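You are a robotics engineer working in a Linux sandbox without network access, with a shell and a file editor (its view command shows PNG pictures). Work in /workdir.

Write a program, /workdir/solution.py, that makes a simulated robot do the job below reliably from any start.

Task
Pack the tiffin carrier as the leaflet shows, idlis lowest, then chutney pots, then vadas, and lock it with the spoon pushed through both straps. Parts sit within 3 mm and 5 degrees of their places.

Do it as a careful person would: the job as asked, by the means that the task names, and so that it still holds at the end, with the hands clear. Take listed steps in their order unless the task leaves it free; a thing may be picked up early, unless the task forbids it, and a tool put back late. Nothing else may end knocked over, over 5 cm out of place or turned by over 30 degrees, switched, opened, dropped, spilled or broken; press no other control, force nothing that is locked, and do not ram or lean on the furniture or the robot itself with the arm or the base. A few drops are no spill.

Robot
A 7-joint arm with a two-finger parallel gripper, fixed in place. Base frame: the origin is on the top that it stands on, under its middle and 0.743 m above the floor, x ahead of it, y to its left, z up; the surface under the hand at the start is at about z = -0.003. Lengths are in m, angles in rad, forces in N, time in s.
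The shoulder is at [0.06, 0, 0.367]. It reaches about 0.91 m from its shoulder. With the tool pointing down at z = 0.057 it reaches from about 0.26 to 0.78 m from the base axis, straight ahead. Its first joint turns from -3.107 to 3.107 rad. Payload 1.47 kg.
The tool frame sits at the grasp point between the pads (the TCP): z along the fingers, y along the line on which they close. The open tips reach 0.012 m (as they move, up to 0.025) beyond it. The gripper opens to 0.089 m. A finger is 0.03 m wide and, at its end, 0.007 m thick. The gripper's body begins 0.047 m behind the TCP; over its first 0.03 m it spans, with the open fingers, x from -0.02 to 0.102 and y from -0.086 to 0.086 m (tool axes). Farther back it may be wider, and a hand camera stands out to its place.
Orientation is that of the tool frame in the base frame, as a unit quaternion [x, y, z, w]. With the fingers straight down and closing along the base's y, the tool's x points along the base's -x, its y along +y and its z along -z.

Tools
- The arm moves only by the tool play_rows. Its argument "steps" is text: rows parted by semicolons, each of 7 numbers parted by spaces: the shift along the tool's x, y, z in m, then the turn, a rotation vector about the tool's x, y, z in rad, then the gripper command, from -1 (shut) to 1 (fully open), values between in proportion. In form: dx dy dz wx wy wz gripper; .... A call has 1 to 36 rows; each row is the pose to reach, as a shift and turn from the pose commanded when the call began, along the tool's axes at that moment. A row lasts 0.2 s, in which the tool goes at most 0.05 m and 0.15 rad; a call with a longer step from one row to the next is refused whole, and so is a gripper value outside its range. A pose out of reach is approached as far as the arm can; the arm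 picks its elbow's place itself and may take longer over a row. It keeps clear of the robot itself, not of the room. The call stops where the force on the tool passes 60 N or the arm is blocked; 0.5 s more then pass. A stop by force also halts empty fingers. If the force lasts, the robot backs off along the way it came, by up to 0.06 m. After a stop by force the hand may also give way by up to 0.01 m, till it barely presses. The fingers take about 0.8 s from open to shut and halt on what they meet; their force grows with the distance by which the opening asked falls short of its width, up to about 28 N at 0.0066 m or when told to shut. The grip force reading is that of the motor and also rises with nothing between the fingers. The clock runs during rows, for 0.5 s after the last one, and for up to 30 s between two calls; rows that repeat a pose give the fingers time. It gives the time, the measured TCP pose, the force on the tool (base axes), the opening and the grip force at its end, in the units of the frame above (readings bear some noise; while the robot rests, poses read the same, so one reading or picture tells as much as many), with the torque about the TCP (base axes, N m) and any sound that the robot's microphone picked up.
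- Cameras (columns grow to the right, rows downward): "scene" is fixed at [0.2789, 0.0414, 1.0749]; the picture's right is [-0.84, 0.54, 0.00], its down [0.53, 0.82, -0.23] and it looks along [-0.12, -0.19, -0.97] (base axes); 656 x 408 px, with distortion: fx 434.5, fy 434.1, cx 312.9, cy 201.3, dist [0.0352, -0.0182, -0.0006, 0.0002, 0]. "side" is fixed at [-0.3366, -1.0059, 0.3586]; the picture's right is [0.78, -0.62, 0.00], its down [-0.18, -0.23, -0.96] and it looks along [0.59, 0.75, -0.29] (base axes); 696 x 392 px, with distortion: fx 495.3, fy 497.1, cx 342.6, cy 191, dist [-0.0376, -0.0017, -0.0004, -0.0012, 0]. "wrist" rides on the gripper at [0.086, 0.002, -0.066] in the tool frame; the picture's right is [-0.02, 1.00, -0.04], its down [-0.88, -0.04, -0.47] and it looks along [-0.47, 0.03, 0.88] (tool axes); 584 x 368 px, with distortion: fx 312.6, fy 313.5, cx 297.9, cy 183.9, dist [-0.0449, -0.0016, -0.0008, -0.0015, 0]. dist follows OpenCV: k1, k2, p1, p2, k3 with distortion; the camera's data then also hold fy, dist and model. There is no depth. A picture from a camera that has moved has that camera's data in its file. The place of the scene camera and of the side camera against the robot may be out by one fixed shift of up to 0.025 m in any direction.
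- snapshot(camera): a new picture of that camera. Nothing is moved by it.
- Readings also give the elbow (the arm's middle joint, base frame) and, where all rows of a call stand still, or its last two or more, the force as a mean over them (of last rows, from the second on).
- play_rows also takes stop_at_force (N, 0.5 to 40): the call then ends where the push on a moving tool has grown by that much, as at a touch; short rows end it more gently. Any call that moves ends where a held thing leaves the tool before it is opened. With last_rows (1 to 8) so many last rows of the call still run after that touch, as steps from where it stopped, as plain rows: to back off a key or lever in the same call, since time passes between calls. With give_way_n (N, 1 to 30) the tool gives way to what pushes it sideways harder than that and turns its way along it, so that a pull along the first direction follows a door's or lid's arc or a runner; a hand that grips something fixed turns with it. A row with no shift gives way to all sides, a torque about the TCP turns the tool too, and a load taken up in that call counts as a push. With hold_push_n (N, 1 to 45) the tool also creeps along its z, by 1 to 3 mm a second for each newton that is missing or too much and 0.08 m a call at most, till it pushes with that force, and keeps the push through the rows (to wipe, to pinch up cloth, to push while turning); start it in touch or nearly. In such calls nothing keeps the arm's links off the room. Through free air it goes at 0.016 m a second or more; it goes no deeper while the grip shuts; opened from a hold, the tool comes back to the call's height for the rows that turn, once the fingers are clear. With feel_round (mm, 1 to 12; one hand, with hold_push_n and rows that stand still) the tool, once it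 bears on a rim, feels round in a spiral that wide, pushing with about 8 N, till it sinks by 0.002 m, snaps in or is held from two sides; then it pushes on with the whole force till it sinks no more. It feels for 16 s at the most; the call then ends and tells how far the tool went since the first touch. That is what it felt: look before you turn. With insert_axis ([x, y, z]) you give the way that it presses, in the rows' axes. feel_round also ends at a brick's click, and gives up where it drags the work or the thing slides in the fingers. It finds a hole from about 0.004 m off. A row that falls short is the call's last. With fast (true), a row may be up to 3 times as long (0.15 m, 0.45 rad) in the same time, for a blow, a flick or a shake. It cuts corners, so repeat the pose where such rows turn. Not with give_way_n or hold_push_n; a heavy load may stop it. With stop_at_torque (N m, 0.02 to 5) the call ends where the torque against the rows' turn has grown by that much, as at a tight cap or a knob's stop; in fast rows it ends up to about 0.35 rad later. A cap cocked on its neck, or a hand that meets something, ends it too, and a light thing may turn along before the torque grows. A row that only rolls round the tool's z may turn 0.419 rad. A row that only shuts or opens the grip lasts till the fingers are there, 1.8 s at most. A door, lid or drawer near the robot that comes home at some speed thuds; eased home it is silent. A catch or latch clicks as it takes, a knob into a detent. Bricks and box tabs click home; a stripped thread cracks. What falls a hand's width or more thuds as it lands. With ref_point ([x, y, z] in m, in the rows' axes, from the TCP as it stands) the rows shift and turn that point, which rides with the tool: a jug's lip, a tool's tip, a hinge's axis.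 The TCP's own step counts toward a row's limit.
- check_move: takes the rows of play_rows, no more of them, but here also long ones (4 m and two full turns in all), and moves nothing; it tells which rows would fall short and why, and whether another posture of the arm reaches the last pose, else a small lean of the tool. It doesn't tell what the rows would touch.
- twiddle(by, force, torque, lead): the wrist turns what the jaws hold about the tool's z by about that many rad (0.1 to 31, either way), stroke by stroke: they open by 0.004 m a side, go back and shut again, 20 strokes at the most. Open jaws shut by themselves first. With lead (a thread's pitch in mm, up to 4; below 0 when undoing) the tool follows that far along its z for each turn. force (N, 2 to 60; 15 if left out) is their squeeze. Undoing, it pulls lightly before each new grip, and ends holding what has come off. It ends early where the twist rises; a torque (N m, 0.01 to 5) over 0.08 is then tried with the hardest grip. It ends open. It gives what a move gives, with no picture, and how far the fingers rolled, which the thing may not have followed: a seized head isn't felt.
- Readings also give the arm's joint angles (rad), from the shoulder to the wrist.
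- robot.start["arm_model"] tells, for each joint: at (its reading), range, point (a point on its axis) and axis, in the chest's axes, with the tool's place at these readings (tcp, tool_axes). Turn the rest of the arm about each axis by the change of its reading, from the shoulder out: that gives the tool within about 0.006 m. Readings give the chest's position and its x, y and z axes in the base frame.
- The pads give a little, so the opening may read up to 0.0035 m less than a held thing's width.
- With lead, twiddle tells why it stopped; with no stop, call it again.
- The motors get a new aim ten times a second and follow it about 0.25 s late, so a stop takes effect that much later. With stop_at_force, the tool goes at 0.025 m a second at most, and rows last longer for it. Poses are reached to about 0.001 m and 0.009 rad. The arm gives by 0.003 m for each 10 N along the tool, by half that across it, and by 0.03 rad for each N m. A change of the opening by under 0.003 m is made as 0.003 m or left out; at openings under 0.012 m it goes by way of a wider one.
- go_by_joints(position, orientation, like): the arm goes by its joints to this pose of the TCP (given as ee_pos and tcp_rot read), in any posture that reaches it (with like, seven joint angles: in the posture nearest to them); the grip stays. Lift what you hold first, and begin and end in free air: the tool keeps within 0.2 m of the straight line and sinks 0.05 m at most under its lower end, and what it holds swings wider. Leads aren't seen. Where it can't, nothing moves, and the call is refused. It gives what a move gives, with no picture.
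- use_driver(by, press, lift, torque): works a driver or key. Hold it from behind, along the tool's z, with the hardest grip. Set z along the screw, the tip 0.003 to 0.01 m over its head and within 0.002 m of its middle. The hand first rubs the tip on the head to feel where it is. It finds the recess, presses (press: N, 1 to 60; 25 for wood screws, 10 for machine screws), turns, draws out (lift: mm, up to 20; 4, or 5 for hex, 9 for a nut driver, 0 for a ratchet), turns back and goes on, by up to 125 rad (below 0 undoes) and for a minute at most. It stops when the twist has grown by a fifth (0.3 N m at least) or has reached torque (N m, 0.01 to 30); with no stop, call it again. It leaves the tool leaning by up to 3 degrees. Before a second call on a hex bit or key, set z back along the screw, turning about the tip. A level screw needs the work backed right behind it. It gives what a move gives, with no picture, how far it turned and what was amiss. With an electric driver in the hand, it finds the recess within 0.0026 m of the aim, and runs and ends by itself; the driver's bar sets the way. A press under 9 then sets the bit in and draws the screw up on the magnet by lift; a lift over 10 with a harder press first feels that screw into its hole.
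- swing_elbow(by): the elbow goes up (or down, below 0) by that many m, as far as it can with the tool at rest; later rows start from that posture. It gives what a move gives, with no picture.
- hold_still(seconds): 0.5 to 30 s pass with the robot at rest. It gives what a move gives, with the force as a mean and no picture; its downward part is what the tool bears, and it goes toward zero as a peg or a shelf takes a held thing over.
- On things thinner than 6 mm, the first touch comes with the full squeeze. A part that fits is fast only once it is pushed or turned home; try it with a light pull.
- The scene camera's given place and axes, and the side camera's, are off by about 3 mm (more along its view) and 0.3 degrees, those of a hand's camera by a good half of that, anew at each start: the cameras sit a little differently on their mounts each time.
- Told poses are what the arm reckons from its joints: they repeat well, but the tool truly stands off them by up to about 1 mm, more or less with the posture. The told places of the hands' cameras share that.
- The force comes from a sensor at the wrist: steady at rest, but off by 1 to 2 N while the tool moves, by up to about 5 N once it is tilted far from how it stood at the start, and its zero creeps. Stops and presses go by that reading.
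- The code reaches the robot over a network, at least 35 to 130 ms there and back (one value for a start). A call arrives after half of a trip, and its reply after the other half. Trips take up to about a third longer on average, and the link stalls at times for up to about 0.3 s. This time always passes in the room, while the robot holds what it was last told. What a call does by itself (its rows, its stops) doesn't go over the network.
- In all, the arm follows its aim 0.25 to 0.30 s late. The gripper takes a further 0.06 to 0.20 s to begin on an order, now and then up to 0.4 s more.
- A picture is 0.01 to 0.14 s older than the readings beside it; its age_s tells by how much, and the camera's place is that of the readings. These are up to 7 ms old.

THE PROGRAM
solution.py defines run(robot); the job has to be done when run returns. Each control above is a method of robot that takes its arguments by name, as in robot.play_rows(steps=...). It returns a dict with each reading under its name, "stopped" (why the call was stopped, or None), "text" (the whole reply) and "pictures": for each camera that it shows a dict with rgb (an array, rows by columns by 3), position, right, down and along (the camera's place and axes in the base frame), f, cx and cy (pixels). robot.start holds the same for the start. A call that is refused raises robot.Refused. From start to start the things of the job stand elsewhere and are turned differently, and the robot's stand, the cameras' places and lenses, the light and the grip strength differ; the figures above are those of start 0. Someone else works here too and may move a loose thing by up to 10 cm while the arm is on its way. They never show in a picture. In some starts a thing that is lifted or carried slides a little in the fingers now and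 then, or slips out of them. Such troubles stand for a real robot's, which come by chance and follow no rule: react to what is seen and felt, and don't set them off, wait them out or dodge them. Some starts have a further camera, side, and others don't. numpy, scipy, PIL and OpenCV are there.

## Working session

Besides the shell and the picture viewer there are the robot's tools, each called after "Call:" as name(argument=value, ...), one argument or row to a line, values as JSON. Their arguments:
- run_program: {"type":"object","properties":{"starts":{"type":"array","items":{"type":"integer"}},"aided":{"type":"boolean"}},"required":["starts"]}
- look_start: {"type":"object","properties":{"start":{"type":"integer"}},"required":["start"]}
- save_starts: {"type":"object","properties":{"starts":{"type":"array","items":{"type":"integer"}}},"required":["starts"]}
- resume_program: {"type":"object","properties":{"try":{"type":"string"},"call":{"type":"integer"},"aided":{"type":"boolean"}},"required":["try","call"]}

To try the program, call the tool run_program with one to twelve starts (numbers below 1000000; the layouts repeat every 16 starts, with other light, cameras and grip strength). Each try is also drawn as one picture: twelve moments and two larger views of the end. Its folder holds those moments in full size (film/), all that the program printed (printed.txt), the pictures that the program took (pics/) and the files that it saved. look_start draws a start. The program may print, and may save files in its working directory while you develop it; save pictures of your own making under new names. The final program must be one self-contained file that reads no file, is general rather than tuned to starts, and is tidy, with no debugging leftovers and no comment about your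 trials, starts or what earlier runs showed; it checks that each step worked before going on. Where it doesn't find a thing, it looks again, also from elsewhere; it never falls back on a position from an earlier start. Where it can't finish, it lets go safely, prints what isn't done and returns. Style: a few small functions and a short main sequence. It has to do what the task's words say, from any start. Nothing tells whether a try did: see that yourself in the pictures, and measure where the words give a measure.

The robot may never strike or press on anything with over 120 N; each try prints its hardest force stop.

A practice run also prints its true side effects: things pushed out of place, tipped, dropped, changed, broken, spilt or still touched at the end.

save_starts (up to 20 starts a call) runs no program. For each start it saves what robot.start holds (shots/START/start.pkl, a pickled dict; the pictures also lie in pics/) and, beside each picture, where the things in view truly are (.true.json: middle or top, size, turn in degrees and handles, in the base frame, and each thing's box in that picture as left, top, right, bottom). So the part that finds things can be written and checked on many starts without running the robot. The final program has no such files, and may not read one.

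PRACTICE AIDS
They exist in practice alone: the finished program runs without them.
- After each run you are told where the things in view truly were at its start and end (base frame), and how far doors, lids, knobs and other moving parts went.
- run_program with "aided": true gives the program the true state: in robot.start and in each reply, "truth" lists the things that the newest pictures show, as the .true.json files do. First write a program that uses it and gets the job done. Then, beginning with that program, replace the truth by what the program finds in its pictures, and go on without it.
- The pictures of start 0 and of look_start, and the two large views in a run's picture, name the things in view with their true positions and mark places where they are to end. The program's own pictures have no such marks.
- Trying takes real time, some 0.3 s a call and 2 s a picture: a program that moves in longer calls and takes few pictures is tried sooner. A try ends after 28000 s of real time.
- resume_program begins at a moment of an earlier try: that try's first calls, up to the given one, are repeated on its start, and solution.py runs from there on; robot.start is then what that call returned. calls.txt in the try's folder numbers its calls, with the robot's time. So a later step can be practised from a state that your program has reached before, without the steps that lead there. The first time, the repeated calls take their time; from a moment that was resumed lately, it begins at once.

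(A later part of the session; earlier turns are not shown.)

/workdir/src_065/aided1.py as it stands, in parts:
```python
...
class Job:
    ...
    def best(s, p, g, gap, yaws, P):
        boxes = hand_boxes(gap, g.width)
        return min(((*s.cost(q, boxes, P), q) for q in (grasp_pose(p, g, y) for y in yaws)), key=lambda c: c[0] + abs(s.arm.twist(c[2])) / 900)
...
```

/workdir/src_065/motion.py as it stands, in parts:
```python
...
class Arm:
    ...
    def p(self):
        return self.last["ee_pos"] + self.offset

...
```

Call:
run_program(
  starts=[300,301,302,303,304,305,306,307,308,309,310,315],
  aided=false,
)

```text
start 300: the program ran to its end; ended at 1569 s after 1025 calls; force stops 0; side effects: none; picture: runs/065_start300/film.png
truly, at the start (base frame, m): tiffin frame middle [0.35, 0.298, 0.083], turned 174.0 degrees; tiffin tin middle [0.252, 0.089, 0.025], turned 19.0 degrees; tiffin tin middle [0.221, -0.055, 0.025], turned 61.0 degrees; tiffin tin middle [0.412, -0.07, 0.025], turned 161.0 degrees; tiffin lid middle [0.409, 0.082, 0.016], turned -153.0 degrees; idli middle [0.298, 0.674, 0.012], turned 147.0 degrees; idli middle [0.354, 0.659, 0.012], turned 155.0 degrees; idli middle [0.438, 0.537, 0.012], turned -176.0 degrees; idli middle [0.447, 0.477, 0.012], turned 25.0 degrees; chutney pot middle [0.446, 0.656, 0.017], turned -89.0 degrees; chutney pot middle [0.453, 0.6, 0.017], turned 164.0 degrees; chutney pot middle [0.295, 0.475, 0.017], turned 17.0 degrees; vada middle [0.379, 0.592, 0.012], turned 167.0 degrees; vada middle [0.307, 0.574, 0.012], turned -14.0 degrees; vada middle [0.356, 0.503, 0.012], turned -143.0 degrees; tiffin handle middle [0.257, 0.574, 0.026], turned 91.0 degrees
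truly, at the end (base frame, m): tiffin frame middle [0.35, 0.298, 0.083], turned 174.0 degrees; tiffin tin middle [0.35, 0.298, 0.063], turned 154.0 degrees; tiffin tin middle [0.349, 0.298, 0.102], turned 164.0 degrees; tiffin tin middle [0.349, 0.298, 0.024], turned -94.0 degrees; tiffin lid middle [0.35, 0.299, 0.132], turned -119.0 degrees; idli middle [0.374, 0.319, 0.018], turned 91.0 degrees; idli middle [0.325, 0.278, 0.018], turned -96.0 degrees; idli middle [0.37, 0.274, 0.018], turned 89.0 degrees; idli middle [0.328, 0.324, 0.018], turned -126.0 degrees; chutney pot middle [0.322, 0.285, 0.061], turned 50.0 degrees; chutney pot middle [0.352, 0.328, 0.061], turned 13.0 degrees; chutney pot middle [0.374, 0.281, 0.061], turned -73.0 degrees; vada middle [0.375, 0.281, 0.095], turned 76.0 degrees; vada middle [0.353, 0.328, 0.095], turned 45.0 degrees; vada middle [0.322, 0.286, 0.095], turned -9.0 degrees; tiffin handle middle [0.351, 0.298, 0.169], turned -6.0 degrees
Starting over with the idli: the idli is not where it was

start 301: the program ran to its end; ended at 1621 s after 1101 calls; force stops 0; side effects: none; picture: runs/065_start301/film.png
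truly, at the start (base frame, m): tiffin frame middle [0.408, -0.023, 0.077], turned 95.0 degrees; tiffin tin middle [0.214, -0.097, 0.018], turned -103.0 degrees; tiffin tin middle [0.328, -0.202, 0.018], turned -151.0 degrees; tiffin tin middle [0.228, -0.293, 0.018], turned 148.0 degrees; tiffin lid middle [0.123, -0.206, 0.009], turned 87.0 degrees; idli middle [0.72, 0.09, 0.005], turned -12.0 degrees; idli middle [0.632, 0.035, 0.005], turned -160.0 degrees; idli middle [0.673, 0.214, 0.005], turned -74.0 degrees; idli middle [0.721, 0.241, 0.005], turned -110.0 degrees; chutney pot middle [0.608, 0.181, 0.01], turned -178.0 degrees; chutney pot middle [0.566, 0.138, 0.01], turned -69.0 degrees; chutney pot middle [0.797, 0.128, 0.01], turned 50.0 degrees; vada middle [0.507, -0.166, 0.001], turned -171.0 degrees; vada middle [0.663, 0.136, 0.005], turned -48.0 degrees; vada middle [0.734, 0.165, 0.005], turned 179.0 degrees; tiffin handle middle [0.735, 0.037, 0.019], turned -151.0 degrees
truly, at the end (base frame, m): tiffin frame middle [0.408, -0.023, 0.077], turned 95.0 degrees; tiffin tin middle [0.407, -0.022, 0.096], turned -69.0 degrees; tiffin tin middle [0.407, -0.022, 0.057], turned -98.0 degrees; tiffin tin middle [0.406, -0.022, 0.018], turned -157.0 degrees; tiffin lid middle [0.408, -0.022, 0.126], turned 157.0 degrees; idli middle [0.386, -0.047, 0.011], turned -127.0 degrees; idli middle [0.383, -0.001, 0.011], turned -40.0 degrees; idli middle [0.431, -0.044, 0.011], turned 164.0 degrees; idli middle [0.427, 0.002, 0.011], turned -70.0 degrees; chutney pot middle [0.438, -0.02, 0.055], turned 167.0 degrees; chutney pot middle [0.394, -0.05, 0.055], turned 171.0 degrees; chutney pot middle [0.39, 0.002, 0.055], turned 165.0 degrees; vada middle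 [0.438, -0.02, 0.089], turned -152.0 degrees; vada middle [0.394, -0.05, 0.089], turned -173.0 degrees; vada middle [0.391, 0.003, 0.089], turned -83.0 degrees; tiffin handle middle [0.408, -0.024, 0.164], turned 95.0 degrees

start 302: the program ran to its end; ended at 1605 s after 1039 calls; force stops 0; side effects: none; picture: runs/065_start302/film.png
truly, at the start (base frame, m): tiffin frame middle [0.414, 0.197, 0.076], turned -111.0 degrees; tiffin tin middle [0.608, 0.541, 0.019], turned -80.0 degrees; tiffin tin middle [0.655, 0.32, 0.019], turned -59.0 degrees; tiffin tin middle [0.735, 0.442, 0.019], turned 1.0 degrees; tiffin lid middle [0.512, 0.41, 0.01], turned -69.0 degrees; idli middle [0.554, 0.094, 0.002], turned -164.0 degrees; idli middle [0.433, -0.082, 0.006], turned -21.0 degrees; idli middle [0.331, -0.165, 0.006], turned -34.0 degrees; idli middle [0.328, 0.009, 0.006], turned -106.0 degrees; chutney pot middle [0.355, -0.219, 0.011], turned 151.0 degrees; chutney pot middle [0.25, -0.153, 0.011], turned -169.0 degrees; chutney pot middle [0.359, -0.109, 0.011], turned -119.0 degrees; vada middle [0.481, 0.036, 0.002], turned 171.0 degrees; vada middle [0.399, -0.167, 0.006], turned -40.0 degrees; vada middle [0.289, -0.084, 0.006], turned 66.0 degrees; tiffin handle middle [0.244, -0.051, 0.02], turned 65.0 degrees
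truly, at the end (base frame, m): tiffin frame middle [0.414, 0.197, 0.076], turned -111.0 degrees; tiffin tin middle [0.415, 0.197, 0.056], turned 0.0 degrees; tiffin tin middle [0.415, 0.197, 0.018], turned -31.0 degrees; tiffin tin middle [0.414, 0.198, 0.095], turned -30.0 degrees; tiffin lid middle [0.415, 0.198, 0.124], turned -80.0 degrees; idli middle [0.401, 0.225, 0.012], turned -81.0 degrees; idli middle [0.427, 0.168, 0.012], turned -42.0 degrees; idli middle [0.386, 0.185, 0.012], turned 36.0 degrees; idli middle [0.444, 0.209, 0.012], turned -162.0 degrees; chutney pot middle [0.41, 0.226, 0.055], turned 154.0 degrees; chutney pot middle [0.441, 0.187, 0.055], turned -150.0 degrees; chutney pot middle [0.393, 0.178, 0.055], turned -10.0 degrees; vada middle [0.41, 0.226, 0.088], turned 160.0 degrees; vada middle [0.392, 0.179, 0.088], turned 34.0 degrees; vada middle [0.441, 0.186, 0.088], turned 109.0 degrees; tiffin handle middle [0.415, 0.197, 0.161], turned -111.0 degrees
Starting over with the idli: the idli is not where it was

start 303: the program ran to its end; ended at 1813 s after 1158 calls; force stops 0; side effects: none; picture: runs/065_start303/film.png
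truly, at the start (base frame, m): tiffin frame middle [0.337, -0.283, 0.072], turned -82.0 degrees; tiffin tin middle [0.218, 0.048, 0.016], turned 15.0 degrees; tiffin tin middle [0.367, -0.072, 0.016], turned -157.0 degrees; tiffin tin middle [0.372, 0.065, 0.016], turned 14.0 degrees; tiffin lid middle [0.218, -0.088, 0.008], turned 125.0 degrees; idli middle [0.484, -0.278, 0.0], turned 172.0 degrees; idli middle [0.398, -0.529, 0.004], turned 120.0 degrees; idli middle [0.536, -0.543, 0.004], turned -134.0 degrees; idli middle [0.467, -0.614, 0.004], turned -143.0 degrees; chutney pot middle [0.46, -0.539, 0.008], turned -89.0 degrees; chutney pot middle [0.521, -0.616, 0.008], turned -35.0 degrees; chutney pot middle [0.409, -0.624, 0.008], turned 65.0 degrees; vada middle [0.46, -0.43, 0.004], turned -141.0 degrees; vada middle [0.393, -0.466, 0.004], turned -140.0 degrees; vada middle [0.504, -0.485, 0.004], turned 108.0 degrees; tiffin handle middle [0.342, -0.554, 0.017], turned 90.0 degrees
truly, at the end (base frame, m): tiffin frame middle [0.336, -0.283, 0.072], turned -82.0 degrees; tiffin tin middle [0.336, -0.284, 0.09], turned -136.0 degrees; tiffin tin middle [0.336, -0.284, 0.053], turned 71.0 degrees; tiffin tin middle [0.336, -0.283, 0.016], turned 1.0 degrees; tiffin lid middle [0.336, -0.284, 0.119], turned 113.0 degrees; idli middle [0.317, -0.307, 0.009], turned 95.0 degrees; idli middle [0.312, -0.265, 0.009], turned 123.0 degrees; idli middle [0.355, -0.258, 0.009], turned -55.0 degrees; idli middle [0.361, -0.302, 0.009], turned -105.0 degrees; chutney pot middle [0.308, -0.288, 0.051], turned -26.0 degrees; chutney pot middle [0.354, -0.307, 0.051], turned -31.0 degrees; chutney pot middle [0.347, -0.257, 0.051], turned -157.0 degrees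; vada middle [0.306, -0.287, 0.084], turned -57.0 degrees; vada middle [0.354, -0.306, 0.084], turned -142.0 degrees; vada middle [0.346, -0.258, 0.084], turned -129.0 degrees; tiffin handle middle [0.336, -0.284, 0.155], turned 98.0 degrees

start 304: the program ran to its end; ended at 1717 s after 1172 calls; force stops 0; side effects: none; picture: runs/065_start304/film.png
truly, at the start (base frame, m): tiffin frame middle [0.207, -0.243, 0.09], turned 92.0 degrees; tiffin tin middle [0.211, -0.036, 0.025], turned 81.0 degrees; tiffin tin middle [0.359, -0.068, 0.025], turned 123.0 degrees; tiffin tin middle [0.236, 0.112, 0.025], turned 77.0 degrees; tiffin lid middle [0.391, 0.086, 0.016], turned -177.0 degrees; idli middle [0.349, -0.362, 0.007], turned 166.0 degrees; idli middle [0.176, -0.411, 0.012], turned -160.0 degrees; idli middle [0.126, -0.527, 0.012], turned -76.0 degrees; idli middle [0.274, -0.607, 0.012], turned -150.0 degrees; chutney pot middle [0.299, -0.531, 0.017], turned -64.0 degrees; chutney pot middle [0.236, -0.675, 0.017], turned -174.0 degrees; chutney pot middle [0.17, -0.63, 0.017], turned -138.0 degrees; vada middle [0.242, -0.453, 0.012], turned 174.0 degrees; vada middle [0.215, -0.548, 0.012], turned 16.0 degrees; vada middle [0.104, -0.608, 0.012], turned 32.0 degrees; tiffin handle middle [0.084, -0.494, 0.027], turned 67.0 degrees
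truly, at the end (base frame, m): tiffin frame middle [0.207, -0.243, 0.09], turned 92.0 degrees; tiffin tin middle [0.207, -0.244, 0.111], turned -7.0 degrees; tiffin tin middle [0.208, -0.243, 0.025], turned -75.0 degrees; tiffin tin middle [0.208, -0.243, 0.068], turned -21.0 degrees; tiffin lid middle [0.207, -0.244, 0.144], turned -85.0 degrees; idli middle [0.183, -0.269, 0.018], turned 18.0 degrees; idli middle [0.182, -0.218, 0.018], turned -93.0 degrees; idli middle [0.233, -0.217, 0.018], turned 20.0 degrees; idli middle [0.234, -0.267, 0.018], turned -148.0 degrees; chutney pot middle [0.223, -0.215, 0.066], turned 68.0 degrees; chutney pot middle [0.225, -0.271, 0.066], turned -172.0 degrees; chutney pot middle [0.174, -0.244, 0.066], turned -57.0 degrees; vada middle [0.174, -0.245, 0.104], turned -104.0 degrees; vada middle [0.225, -0.272, 0.104], turned 22.0 degrees; vada middle [0.223, -0.215, 0.104], turned 178.0 degrees; tiffin handle middle [0.207, -0.242, 0.186], turned 92.0 degrees

start 305: the program ran to its end; ended at 2335 s after 1522 calls; force stops 0; side effects: none; picture: runs/065_start305/film.png
truly, at the start (base frame, m): tiffin frame middle [0.334, -0.259, 0.076], turned -5.0 degrees; tiffin tin middle [0.37, -0.448, 0.019], turned -136.0 degrees; tiffin tin middle [0.203, -0.617, 0.019], turned -42.0 degrees; tiffin tin middle [0.339, -0.594, 0.019], turned -38.0 degrees; tiffin lid middle [0.2, -0.474, 0.011], turned 67.0 degrees; idli middle [0.29, 0.081, 0.006], turned -177.0 degrees; idli middle [0.275, -0.051, 0.006], turned 174.0 degrees; idli middle [0.423, -0.034, 0.006], turned -45.0 degrees; idli middle [0.414, -0.11, 0.006], turned 72.0 degrees; chutney pot middle [0.328, -0.095, 0.011], turned 73.0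 degrees; chutney pot middle [0.359, -0.019, 0.011], turned -125.0 degrees; chutney pot middle [0.4, 0.02, 0.011], turned -38.0 degrees; vada middle [0.358, 0.085, 0.006], turned 170.0 degrees; vada middle [0.291, 0.02, 0.006], turned 2.0 degrees; vada middle [0.434, 0.086, 0.006], turned 26.0 degrees; tiffin handle middle [0.053, -0.477, 0.016], turned 75.0 degrees
truly, at the end (base frame, m): tiffin frame middle [0.334, -0.259, 0.076], turned -5.0 degrees; tiffin tin middle [0.335, -0.259, 0.019], turned -72.0 degrees; tiffin tin middle [0.335, -0.259, 0.094], turned -7.0 degrees; tiffin tin middle [0.335, -0.26, 0.056], turned -2.0 degrees; tiffin lid middle [0.335, -0.259, 0.123], turned 91.0 degrees; idli middle [0.358, -0.239, 0.012], turned 43.0 degrees; idli middle [0.311, -0.279, 0.012], turned -101.0 degrees; idli middle [0.355, -0.283, 0.012], turned -45.0 degrees; idli middle [0.315, -0.236, 0.012], turned -93.0 degrees; chutney pot middle [0.337, -0.229, 0.054], turned 178.0 degrees; chutney pot middle [0.36, -0.277, 0.054], turned 0.0 degrees; chutney pot middle [0.308, -0.272, 0.054], turned -59.0 degrees; vada middle [0.307, -0.271, 0.087], turned 110.0 degrees; vada middle [0.359, -0.275, 0.087], turned -138.0 degrees; vada middle [0.338, -0.229, 0.087], turned 61.0 degrees; tiffin handle middle [0.335, -0.259, 0.159], turned 175.0 degrees
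Starting over with the idli: the idli is not where it was

start 306: the program ran to its end; ended at 1633 s after 1104 calls; force stops 0; side effects: none; picture: runs/065_start306/film.png
truly, at the start (base frame, m): tiffin frame middle [0.315, -0.267, 0.092], turned 104.0 degrees; tiffin tin middle [0.229, 0.056, 0.028], turned -62.0 degrees; tiffin tin middle [0.408, -0.076, 0.028], turned -132.0 degrees; tiffin tin middle [0.376, 0.063, 0.028], turned -75.0 degrees; tiffin lid middle [0.242, -0.087, 0.018], turned 130.0 degrees; idli middle [0.466, -0.363, 0.015], turned -125.0 degrees; idli middle [0.522, -0.436, 0.015], turned -130.0 degrees; idli middle [0.531, -0.502, 0.015], turned -10.0 degrees; idli middle [0.583, -0.536, 0.015], turned -160.0 degrees; chutney pot middle [0.469, -0.498, 0.02], turned -10.0 degrees; chutney pot middle [0.367, -0.514, 0.02], turned 51.0 degrees; chutney pot middle [0.425, -0.424, 0.02], turned 104.0 degrees; vada middle [0.336, -0.444, 0.015], turned 136.0 degrees; vada middle [0.408, -0.594, 0.015], turned -164.0 degrees; vada middle [0.499, -0.555, 0.015], turned 173.0 degrees; tiffin handle middle [0.257, -0.653, 0.026], turned -93.0 degrees
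truly, at the end (base frame, m): tiffin frame middle [0.315, -0.267, 0.092], turned 104.0 degrees; tiffin tin middle [0.315, -0.267, 0.113], turned -80.0 degrees; tiffin tin middle [0.315, -0.267, 0.028], turned -149.0 degrees; tiffin tin middle [0.314, -0.267, 0.071], turned 130.0 degrees; tiffin lid middle [0.315, -0.268, 0.146], turned 114.0 degrees; idli middle [0.286, -0.249, 0.021], turned -92.0 degrees; idli middle [0.297, -0.296, 0.021], turned 64.0 degrees; idli middle [0.333, -0.237, 0.021], turned 38.0 degrees; idli middle [0.345, -0.286, 0.021], turned -176.0 degrees; chutney pot middle [0.337, -0.291, 0.069], turned -21.0 degrees; chutney pot middle [0.282, -0.274, 0.069], turned 114.0 degrees; chutney pot middle [0.324, -0.236, 0.069], turned -118.0 degrees; vada middle [0.283, -0.275, 0.106], turned -150.0 degrees; vada middle [0.338, -0.291, 0.106], turned -151.0 degrees; vada middle [0.324, -0.236, 0.106], turned -63.0 degrees; tiffin handle middle [0.315, -0.267, 0.187], turned -76.0 degrees
Starting over with the pot: the pot is not where it was

start 307: the program ran to its end; ended at 2567 s after 1685 calls; force stops 0; side effects: none; picture: runs/065_start307/film.png
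truly, at the start (base frame, m): tiffin frame middle [0.252, 0.01, 0.089], turned -177.0 degrees; tiffin tin middle [0.202, 0.277, 0.023], turned -176.0 degrees; tiffin tin middle [0.343, 0.218, 0.023], turned -96.0 degrees; tiffin tin middle [0.399, 0.353, 0.023], turned 114.0 degrees; tiffin lid middle [0.259, 0.411, 0.014], turned 38.0 degrees; idli middle [0.413, -0.007, 0.005], turned 9.0 degrees; idli middle [0.234, -0.149, 0.01], turned 138.0 degrees; idli middle [0.363, -0.292, 0.01], turned 51.0 degrees; idli middle [0.216, -0.262, 0.01], turned -126.0 degrees; chutney pot middle [0.313, -0.175, 0.015], turned 50.0 degrees; chutney pot middle [0.359, -0.356, 0.015], turned 65.0 degrees; chutney pot middle [0.208, -0.326, 0.015], turned 43.0 degrees; vada middle [0.373, -0.197, 0.01], turned 177.0 degrees; vada middle [0.284, -0.266, 0.01], turned 169.0 degrees; vada middle [0.275, -0.329, 0.01], turned 3.0 degrees; tiffin handle middle [0.0, -0.292, 0.021], turned -104.0 degrees
truly, at the end (base frame, m): tiffin frame middle [0.252, 0.012, 0.089], turned -151.0 degrees; tiffin tin middle [0.252, 0.012, 0.11], turned 112.0 degrees; tiffin tin middle [0.251, 0.012, 0.067], turned -88.0 degrees; tiffin tin middle [0.251, 0.013, 0.024], turned 93.0 degrees; tiffin lid middle [0.252, 0.012, 0.144], turned 13.0 degrees; idli middle [0.242, -0.024, 0.016], turned 163.0 degrees; idli middle [0.287, 0.002, 0.016], turned 26.0 degrees; idli middle [0.262, 0.046, 0.016], turned 10.0 degrees; idli middle [0.217, 0.023, 0.016], turned -72.0 degrees; chutney pot middle [0.267, -0.018, 0.065], turned 29.0 degrees; chutney pot middle [0.269, 0.04, 0.065], turned 159.0 degrees; chutney pot middle [0.217, 0.013, 0.065], turned -114.0 degrees; vada middle [0.268, 0.04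, 0.103], turned -109.0 degrees; vada middle [0.268, -0.017, 0.103], turned -57.0 degrees; vada middle [0.218, 0.012, 0.103], turned -88.0 degrees; tiffin handle middle [0.251, 0.011, 0.185], turned 29.0 degrees

start 308: the program ran to its end; ended at 1608 s after 1058 calls; force stops 0; side effects: none; picture: runs/065_start308/film.png
truly, at the start (base frame, m): tiffin frame middle [0.365, -0.23, 0.079], turned 37.0 degrees; tiffin tin middle [0.359, 0.023, 0.019], turned 73.0 degrees; tiffin tin middle [0.222, 0.004, 0.019], turned 7.0 degrees; tiffin tin middle [0.341, 0.155, 0.019], turned -83.0 degrees; tiffin lid middle [0.204, 0.136, 0.01], turned 125.0 degrees; idli middle [0.463, -0.586, 0.006], turned -28.0 degrees; idli middle [0.379, -0.392, 0.006], turned -90.0 degrees; idli middle [0.477, -0.504, 0.006], turned -144.0 degrees; idli middle [0.329, -0.471, 0.006], turned 117.0 degrees; chutney pot middle [0.39, -0.563, 0.011], turned 156.0 degrees; chutney pot middle [0.466, -0.43, 0.011], turned -61.0 degrees; chutney pot middle [0.399, -0.472, 0.011], turned -91.0 degrees; vada middle [0.431, -0.373, 0.006], turned -12.0 degrees; vada middle [0.329, -0.588, 0.006], turned -151.0 degrees; vada middle [0.321, -0.412, 0.006], turned -30.0 degrees; tiffin handle middle [0.272, -0.5, 0.02], turned -83.0 degrees
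truly, at the end (base frame, m): tiffin frame middle [0.365, -0.23, 0.079], turned 37.0 degrees; tiffin tin middle [0.365, -0.231, 0.058], turned 0.0 degrees; tiffin tin middle [0.366, -0.231, 0.098], turned -57.0 degrees; tiffin tin middle [0.364, -0.23, 0.019], turned 173.0 degrees; tiffin lid middle [0.365, -0.231, 0.129], turned 61.0 degrees; idli middle [0.369, -0.198, 0.012], turned 109.0 degrees; idli middle [0.332, -0.225, 0.012], turned 51.0 degrees; idli middle [0.397, -0.236, 0.012], turned -112.0 degrees; idli middle [0.36, -0.263, 0.012], turned 69.0 degrees; chutney pot middle [0.353, -0.259, 0.056], turned 97.0 degrees; chutney pot middle [0.347, -0.206, 0.056], turned -70.0 degrees; chutney pot middle [0.395, -0.228, 0.056], turned -20.0 degrees; vada middle [0.347, -0.205, 0.091], turned 14.0 degrees; vada middle [0.354, -0.259, 0.091], turned 155.0 degrees; vada middle [0.397, -0.228, 0.091], turned 92.0 degrees; tiffin handle middle [0.365, -0.23, 0.167], turned 37.0 degrees

start 309: the simulator could not run this start; take another

start 310: the program ran to its end; ended at 2188 s after 1510 calls; force stops 0; side effects: none; picture: runs/065_start310/film.png
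truly, at the start (base frame, m): tiffin frame middle [0.3, -0.345, 0.079], turned -178.0 degrees; tiffin tin middle [0.336, -0.131, 0.02], turned 166.0 degrees; tiffin tin middle [0.195, -0.128, 0.02], turned -32.0 degrees; tiffin tin middle [0.339, 0.004, 0.02], turned -179.0 degrees; tiffin lid middle [0.208, 0.013, 0.011], turned 134.0 degrees; idli middle [0.331, -0.537, 0.008], turned 56.0 degrees; idli middle [0.339, -0.59, 0.008], turned 79.0 degrees; idli middle [0.197, -0.616, 0.008], turned 86.0 degrees; idli middle [0.213, -0.537, 0.008], turned 161.0 degrees; chutney pot middle [0.282, -0.617, 0.012], turned 33.0 degrees; chutney pot middle [0.338, -0.663, 0.012], turned -26.0 degrees; chutney pot middle [0.359, -0.717, 0.012], turned -155.0 degrees; vada middle [0.369, -0.456, 0.004], turned -111.0 degrees; vada middle [0.2, -0.725, 0.008], turned 109.0 degrees; vada middle [0.275, -0.682, 0.008], turned 161.0 degrees; tiffin handle middle [-0.008, -0.66, 0.018], turned -82.0 degrees
truly, at the end (base frame, m): tiffin frame middle [0.3, -0.345, 0.079], turned -178.0 degrees; tiffin tin middle [0.3, -0.346, 0.02], turned 89.0 degrees; tiffin tin middle [0.3, -0.346, 0.097], turned -71.0 degrees; tiffin tin middle [0.299, -0.346, 0.059], turned 72.0 degrees; tiffin lid middle [0.3, -0.346, 0.127], turned -64.0 degrees; idli middle [0.276, -0.324, 0.013], turned -62.0 degrees; idli middle [0.321, -0.322, 0.013], turned 180.0 degrees; idli middle [0.323, -0.368, 0.013], turned 143.0 degrees; idli middle [0.279, -0.37, 0.013], turned 88.0 degrees; chutney pot middle [0.326, -0.359, 0.057], turned 84.0 degrees; chutney pot middle [0.299, -0.316, 0.057], turned -49.0 degrees; chutney pot middle [0.274, -0.361, 0.057], turned 132.0 degrees; vada middle [0.299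, -0.317, 0.091], turned -141.0 degrees; vada middle [0.275, -0.362, 0.091], turned 51.0 degrees; vada middle [0.326, -0.361, 0.091], turned -142.0 degrees; tiffin handle middle [0.3, -0.345, 0.164], turned 2.0 degrees

start 315: the program ran to its end; ended at 2341 s after 1579 calls; force stops 0; side effects: none; picture: runs/065_start315/film.png
truly, at the start (base frame, m): tiffin frame middle [0.295, 0.092, 0.085], turned 140.0 degrees; tiffin tin middle [0.359, 0.344, 0.024], turned -1.0 degrees; tiffin tin middle [0.21, 0.348, 0.024], turned 171.0 degrees; tiffin tin middle [0.362, 0.497, 0.024], turned 74.0 degrees; tiffin lid middle [0.207, 0.499, 0.015], turned -85.0 degrees; idli middle [0.258, -0.305, 0.011], turned -105.0 degrees; idli middle [0.383, -0.184, 0.011], turned 110.0 degrees; idli middle [0.266, -0.134, 0.011], turned -64.0 degrees; idli middle [0.407, -0.243, 0.011], turned -98.0 degrees; chutney pot middle [0.406, -0.117, 0.016], turned 121.0 degrees; chutney pot middle [0.258, -0.21, 0.016], turned 79.0 degrees; chutney pot middle [0.386, -0.318, 0.016], turned 112.0 degrees; vada middle [0.321, -0.15, 0.011], turned -13.0 degrees; vada middle [0.329, -0.212, 0.011], turned 119.0 degrees; vada middle [0.324, -0.273, 0.011], turned 158.0 degrees; tiffin handle middle [0.206, -0.208, 0.026], turned 88.0 degrees
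truly, at the end (base frame, m): tiffin frame middle [0.258, 0.17, 0.085], turned 139.0 degrees; tiffin tin middle [0.258, 0.17, 0.064], turned 86.0 degrees; tiffin tin middle [0.259, 0.171, 0.105], turned 150.0 degrees; tiffin tin middle [0.259, 0.171, 0.024], turned 153.0 degrees; tiffin lid middle [0.258, 0.169, 0.136], turned -110.0 degrees; idli middle [0.293, 0.173, 0.017], turned 170.0 degrees; idli middle [0.255, 0.203, 0.017], turned 154.0 degrees; idli middle [0.261, 0.136, 0.017], turned 30.0 degrees; idli middle [0.226, 0.167, 0.017], turned -93.0 degrees; chutney pot middle [0.248, 0.2, 0.062], turned 20.0 degrees; chutney pot middle [0.238, 0.148, 0.062], turned 173.0 degrees; chutney pot middle [0.289, 0.164, 0.062], turned -169.0 degrees; vada middle [0.238, 0.147, 0.098], turned 66.0 degrees; vada middle [0.249, 0.2, 0.098], turned 134.0 degrees; vada middle [0.29, 0.165, 0.098], turned 62.0 degrees; tiffin handle middle [0.258, 0.171, 0.175], turned 140.0 degrees
```

```bash
cd /workdir; ls runs/065_start300 runs/065_start300/film; ls runs/065_start300/pics | tail -4; cat fin; cat fm | head -20
```

```text
runs/065_start300:
calls.txt
film
film.png
pics
printed.txt
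solution.py

runs/065_start300/film:
00_0s.png
01_51s.png
02_120s.png
03_190s.png
04_274s.png
05_385s.png
06_532s.png
07_730s.png
08_948s.png
09_1166s.png
10_1363s.png
11_1569s.png
910_wrist.json
910_wrist.png
918_wrist.json
918_wrist.png
#!/usr/bin/env python3
# fin RUN: true errors of all parts at the last aided picture
import sys,glob,pickle,numpy as np,re
L=(("idli",33,(45,135,225,315)),("pot",31,(30,150,270)),("vada",31,(30,150,270)))
u=lambda a:np.array([np.cos(np.radians(a)),np.sin(np.radians(a)),0])
for d in sorted(glob.glob(f'/workdir/runs/{sys.argv[1]}*'),key=lambda s:int(s.split('start')[1])):
    T=None
    for f in sorted(glob.glob(d+'/s[0-9]*.pkl'))[::-1]:
        T=pickle.load(open(f,'rb'))['truth']
        if T and any('frame' in q['name'] for q in T): break
    if not T: continue
    F=[q for q in T if 'frame' in q['name']][0]; s=F['size'][2]/175; o=np.array([*F['centre'][:2],F['foot_top_z'][0]]); best=None
    for y in (F['yaw'],F['yaw']+180):
        P=[]
        for i,(k,r,A) in enumerate(L): P+=[('tin',np.array([0,0,4+40*i]))]+[(k,r*u(a+y)+[0,0,10+40*i]) for a in A]
        P+=[('lid',np.array([0,0,124])),('handle',np.array([0,0,152]))]; R=[]
        for k,p in P:
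            c=[(np.linalg.norm(np.array(q['centre'])-[0,0,q['size'][2]/2]-o-p*s)*1000,q['tilt']) for q in T if q['name'].endswith(k)]
            R.append((k[0],*min(c,default=(99,0))))
        if not best or sum(r[1] for r in R)<sum(r[1] for r in best): best=R
    print(d.split('start')[1]+':',*['%s%.1f%s'%(k,e,'t%d'%t if t>1 else '') if e<60 else k+'-' for k,e,t in best])
#!/usr/bin/env python3
# fm RUNGLOB [n]: call ranges in which the frame truly moved
import sys,glob,pickle,numpy as np
for d in sorted(glob.glob(f'/workdir/runs/{sys.argv[1]}'),key=lambda s:int(s.split('start')[1])):
    last=None; out=[]
    for f in sorted(glob.glob(d+'/s[0-9]*.pkl')):
        c=pickle.load(open(f,'rb')); q=[q for q in c['truth'] or [] if 'frame' in q['name']]
        if q:
            p=np.array([*q[0]['centre'],q[0]['yaw']/1000])*1000
            if last and abs(p-last[0]).max()>1.5: out.append('%d-%d%s'%(last[1],c['call'],np.round(p-last[0]).astype(int).tolist()))
            last=p,c['call']
    print(d.split('start')[1]+':',' '.join(out[:int((sys.argv+[7])[2])]).replace(', ',' '))
```

```bash
cd /workdir && cat > fin2 <<'E'
#!/usr/bin/env python3
# stdin: start yaw | frame xyz, 3 tins xyz, lid xyz, 4 idlis xy, 3 pots xy, 3 vadas xy, handle xyz + yaw (mm)
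import sys,numpy as np
u=lambda a:np.array([np.cos(np.radians(a)),np.sin(np.radians(a))])
for l in sys.stdin:
    v=np.array(l.split(),float); n,yaw=v[:2]; F=v[2:5]; T=v[5:14].reshape(3,3); lid=v[14:17]; food=v[17:37].reshape(10,2); H=v[37:41]
    s=(H[2]-T[:,2].min())/(176.5-26.5); best=None
    for y in (yaw,yaw+180):
        E=[min(np.linalg.norm(G-F[:2]-r*s*u(a+y),axis=1)) for G,r,A in ((food[:4],33,(45,135,225,315)),(food[4:7],31,(30,150,270)),(food[7:],31,(30,150,270))) for a in A]
        if best is None or sum(E)<sum(best): best=E
    d=lambda p:np.linalg.norm(p[...,:2]-F[:2],axis=-1)
    print('%d s%.2f tins %.1f idli %.1f pot %.1f vada %.1f lid %.1f handle %.1f/%d°'%(n,s,d(T).max(),max(best[:4]),max(best[4:7]),max(best[7:]),d(lid),d(H),(H[3]-yaw+90)%180-90),'z',np.round((np.r_[np.sort(T[:,2]),lid[2],H[2]]-F[2])/s+87.5).astype(int))
E
chmod +x fin2; ./fin2 <<'E'
300 174 350 298 83 350 298 63 349 298 102 349 298 24 350 299 132 374 319 325 278 370 274 328 324 322 285 352 328 374 281 375 281 353 328 322 286 351 298 169 -6
301 95 408 -23 77 407 -22 96 407 -22 57 406 -22 18 408 -22 126 386 -47 383 -1 431 -44 427 2 438 -20 394 -50 390 2 438 -20 394 -50 391 3 408 -24 164 95
302 -111 414 197 76 415 197 56 415 197 18 414 198 95 415 198 124 401 225 427 168 386 185 444 209 410 226 441 187 393 178 410 226 392 179 441 186 415 197 161 -111
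303 -82 336 -283 72 336 -284 90 336 -284 53 336 -283 16 336 -284 119 317 -307 312 -265 355 -258 361 -302 308 -288 354 -307 347 -257 306 -287 354 -306 346 -258 336 -284 155 98
304 92 207 -243 90 207 -244 111 208 -243 25 208 -243 68 207 -244 144 183 -269 182 -218 233 -217 234 -267 223 -215 225 -271 174 -244 174 -245 225 -272 223 -215 207 -242 186 92
305 -5 334 -259 76 335 -259 19 335 -259 94 335 -260 56 335 -259 123 358 -239 311 -279 355 -283 315 -236 337 -229 360 -277 308 -272 307 -271 359 -275 338 -229 335 -259 159 175
306 104 315 -267 92 315 -267 113 315 -267 28 314 -267 71 315 -268 146 286 -249 297 -296 333 -237 345 -286 337 -291 282 -274 324 -236 283 -275 338 -291 324 -236 315 -267 187 -76
307 -151 252 12 89 252 12 110 251 12 67 251 13 24 252 12 144 242 -24 287 2 262 46 217 23 267 -18 269 40 217 13 268 40 268 -17 218 12 251 11 185 29
308 37 365 -230 79 365 -231 58 366 -231 98 364 -230 19 365 -231 129 369 -198 332 -225 397 -236 360 -263 353 -259 347 -206 395 -228 347 -205 354 -259 397 -228 365 -230 167 37
310 -178 300 -345 79 300 -346 20 300 -346 97 299 -346 59 300 -346 127 276 -324 321 -322 323 -368 279 -370 326 -359 299 -316 274 -361 299 -317 275 -362 326 -361 300 -345 164 2
315 139 258 170 85 258 170 64 259 171 105 259 171 24 258 169 136 293 173 255 203 261 136 226 167 248 200 238 148 289 164 238 147 249 200 290 165 258 171 175 140
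E
cat > ends <<'E'
#!/usr/bin/env python3
import sys,glob,cv2,numpy as np
T=[]
for d in sorted(glob.glob(f'/workdir/runs/{sys.argv[1]}*')):
    f=sorted(glob.glob(d+'/pics/*wrist.png'),key=lambda s:int(s.split('/')[-1].split('_')[0]))
    if not f: continue
    im=cv2.resize(cv2.imread(f[-1]),(540,340)); cv2.putText(im,d.split('start')[1]+' '+f[-1].split('/')[-1],(5,20),0,.6,(0,255,255),2); T.append(im)
T+=[T[0]*0]*(-len(T)%3)
cv2.imwrite('/tmp/m.png',np.vstack([np.hstack(T[i:i+3]) for i in range(0,len(T),3)]))
E
chmod +x ends; ls runs/065_start301/pics | wc -l
```

```text
300 s0.97 tins 1.0 idli 2.3 pot 1.1 vada 1.0 lid 1.0 handle 1.0/0° z [ 26  67 107 138 176]
301 s0.97 tins 2.2 idli 1.7 pot 1.3 vada 1.3 lid 1.0 handle 1.0/0° z [ 27  67 107 138 177]
302 s0.95 tins 1.0 idli 1.5 pot 2.0 vada 1.1 lid 1.4 handle 1.0/0° z [ 27  67 107 138 177]
303 s0.93 tins 1.0 idli 0.8 pot 1.4 vada 1.8 lid 1.0 handle 1.0/0° z [ 27  67 107 138 177]
304 s1.07 tins 1.0 idli 1.8 pot 1.4 vada 1.4 lid 1.0 handle 1.0/0° z [ 27  67 107 138 177]
305 s0.93 tins 1.4 idli 1.3 pot 2.7 vada 1.9 lid 1.0 handle 1.0/0° z [ 26  66 107 138 176]
306 s1.06 tins 1.0 idli 1.0 pot 1.5 vada 0.6 lid 1.0 handle 0.0/0° z [ 27  68 107 138 177]
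307 s1.07 tins 1.4 idli 2.0 pot 1.8 vada 1.3 lid 0.0 handle 1.4/0° z [ 27  67 107 139 177]
308 s0.99 tins 1.4 idli 1.5 pot 1.8 vada 2.4 lid 1.0 handle 0.0/0° z [ 27  66 107 138 177]
310 s0.96 tins 1.4 idli 1.9 pot 0.8 vada 2.0 lid 1.0 handle 0.0/0° z [ 26  67 106 138 176]
315 s1.01 tins 1.4 idli 2.0 pot 1.6 vada 1.7 lid 1.0 handle 1.0/1° z [ 27  67 107 138 177]
176
```

```bash
cd /workdir && tail -4 runs/065_start301/calls.txt | cut -c1-100; ls runs/065_start301/pics | sort -n | tail -3; ./ends 065 && echo ok
```

```text
1098 1617.9 s snapshot
1099 1619.1 s play_rows
1100 1620.7 s play_rows
1101 1621.4 s play_rows
1151_wrist.png
1157_wrist.json
1157_wrist.png
ok
```

View /tmp/m.png

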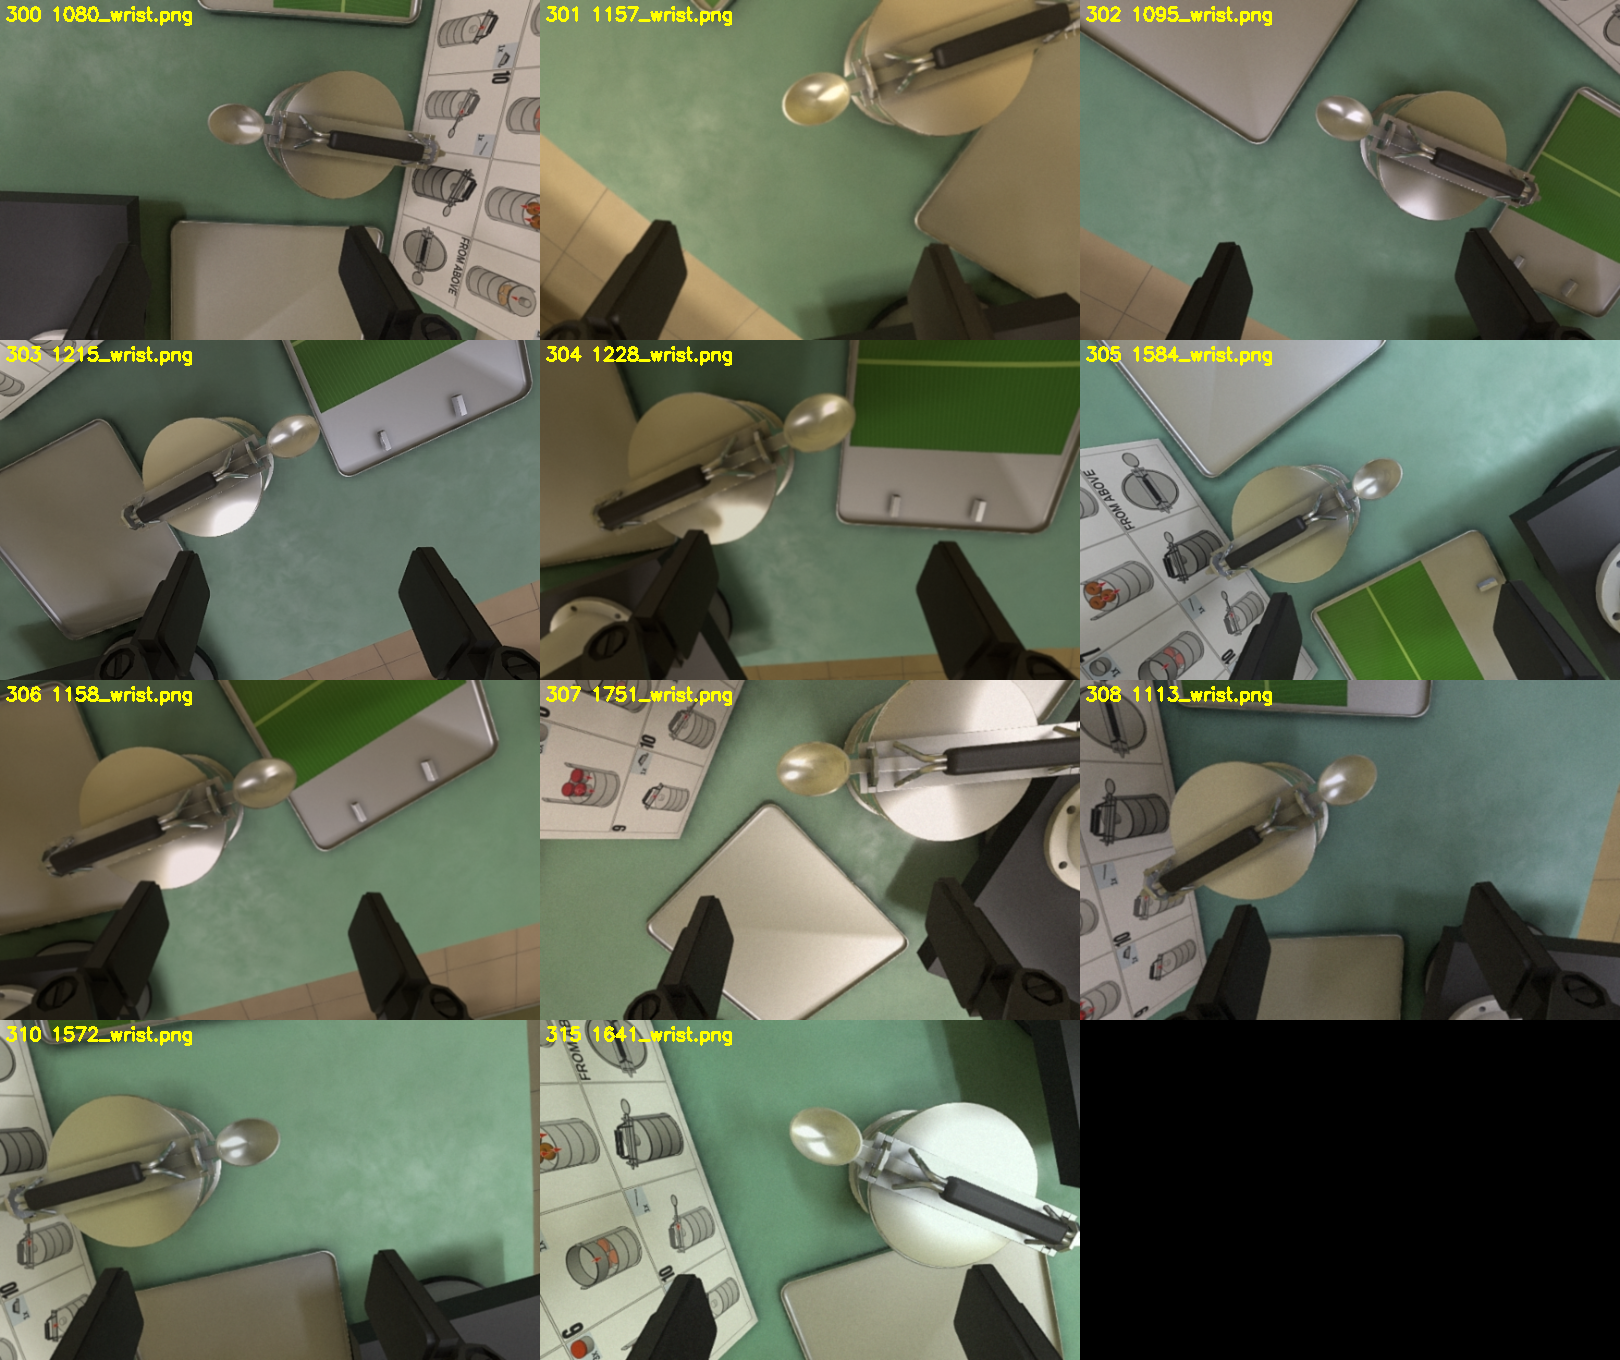

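```bash
cd /workdir && sed -i 's/cv2.imread(f\[-1\]),(540,340))/cv2.imread(f[-2])[10:262,92:492],(540,340),interpolation=cv2.INTER_CUBIC)/; s/+f\[-1\].split(.\/.)\[-1\]//' ends && ./ends 065 && echo ok
```

```text
ok
```

View /tmp/m.png

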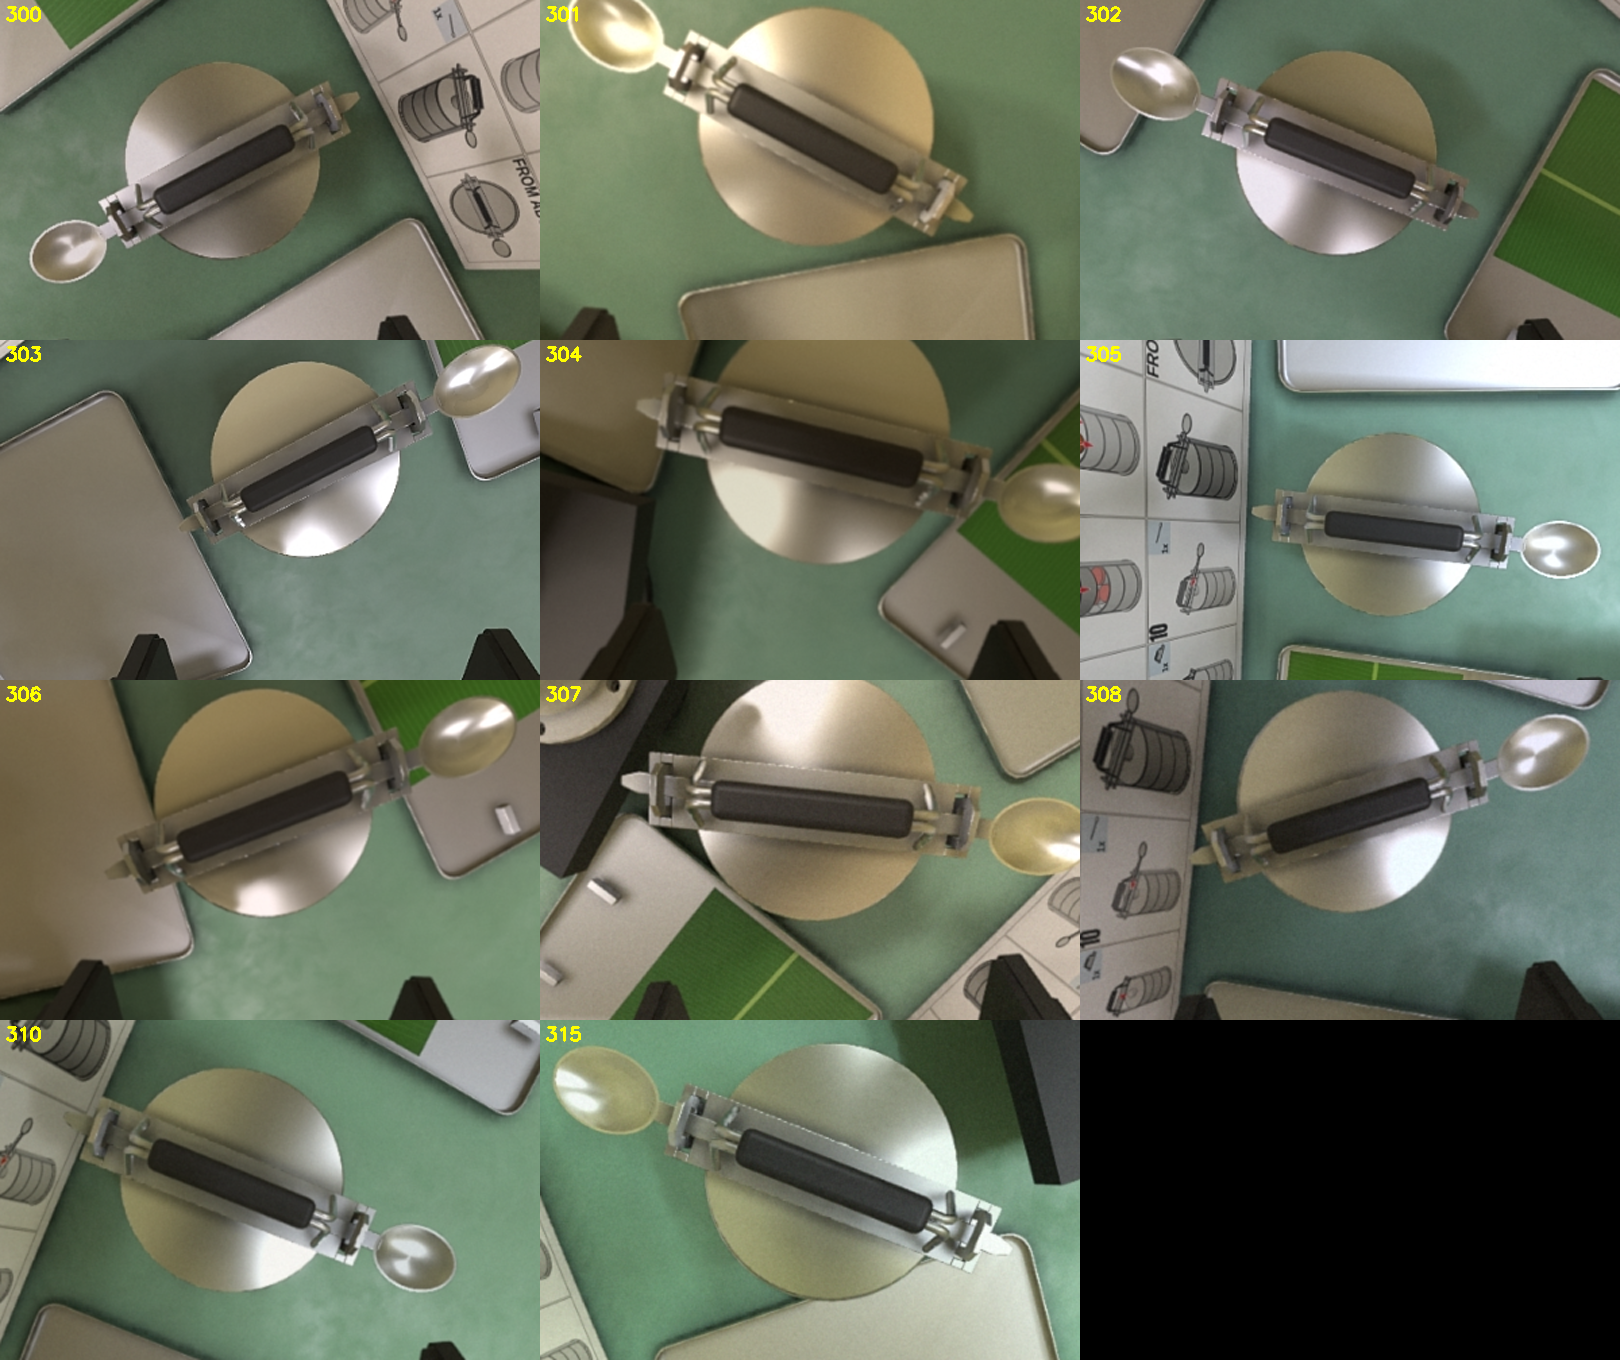

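```bash
cd /workdir && cp solution.py final_065.py && python3 - <<'E'
import cv2,glob,numpy as np
f=sorted(glob.glob('/workdir/runs/065_start315/film/*.png'))[:6]
T=[]
for x in f:
    im=cv2.resize(cv2.imread(x),(480,300)); cv2.putText(im,x.split('_')[-1],(5,20),0,.6,(0,255,255),2); T.append(im)
cv2.imwrite('/tmp/m315.png',np.vstack([np.hstack(T[:3]),np.hstack(T[3:])])); print('ok')
E
```

```text
ok
```

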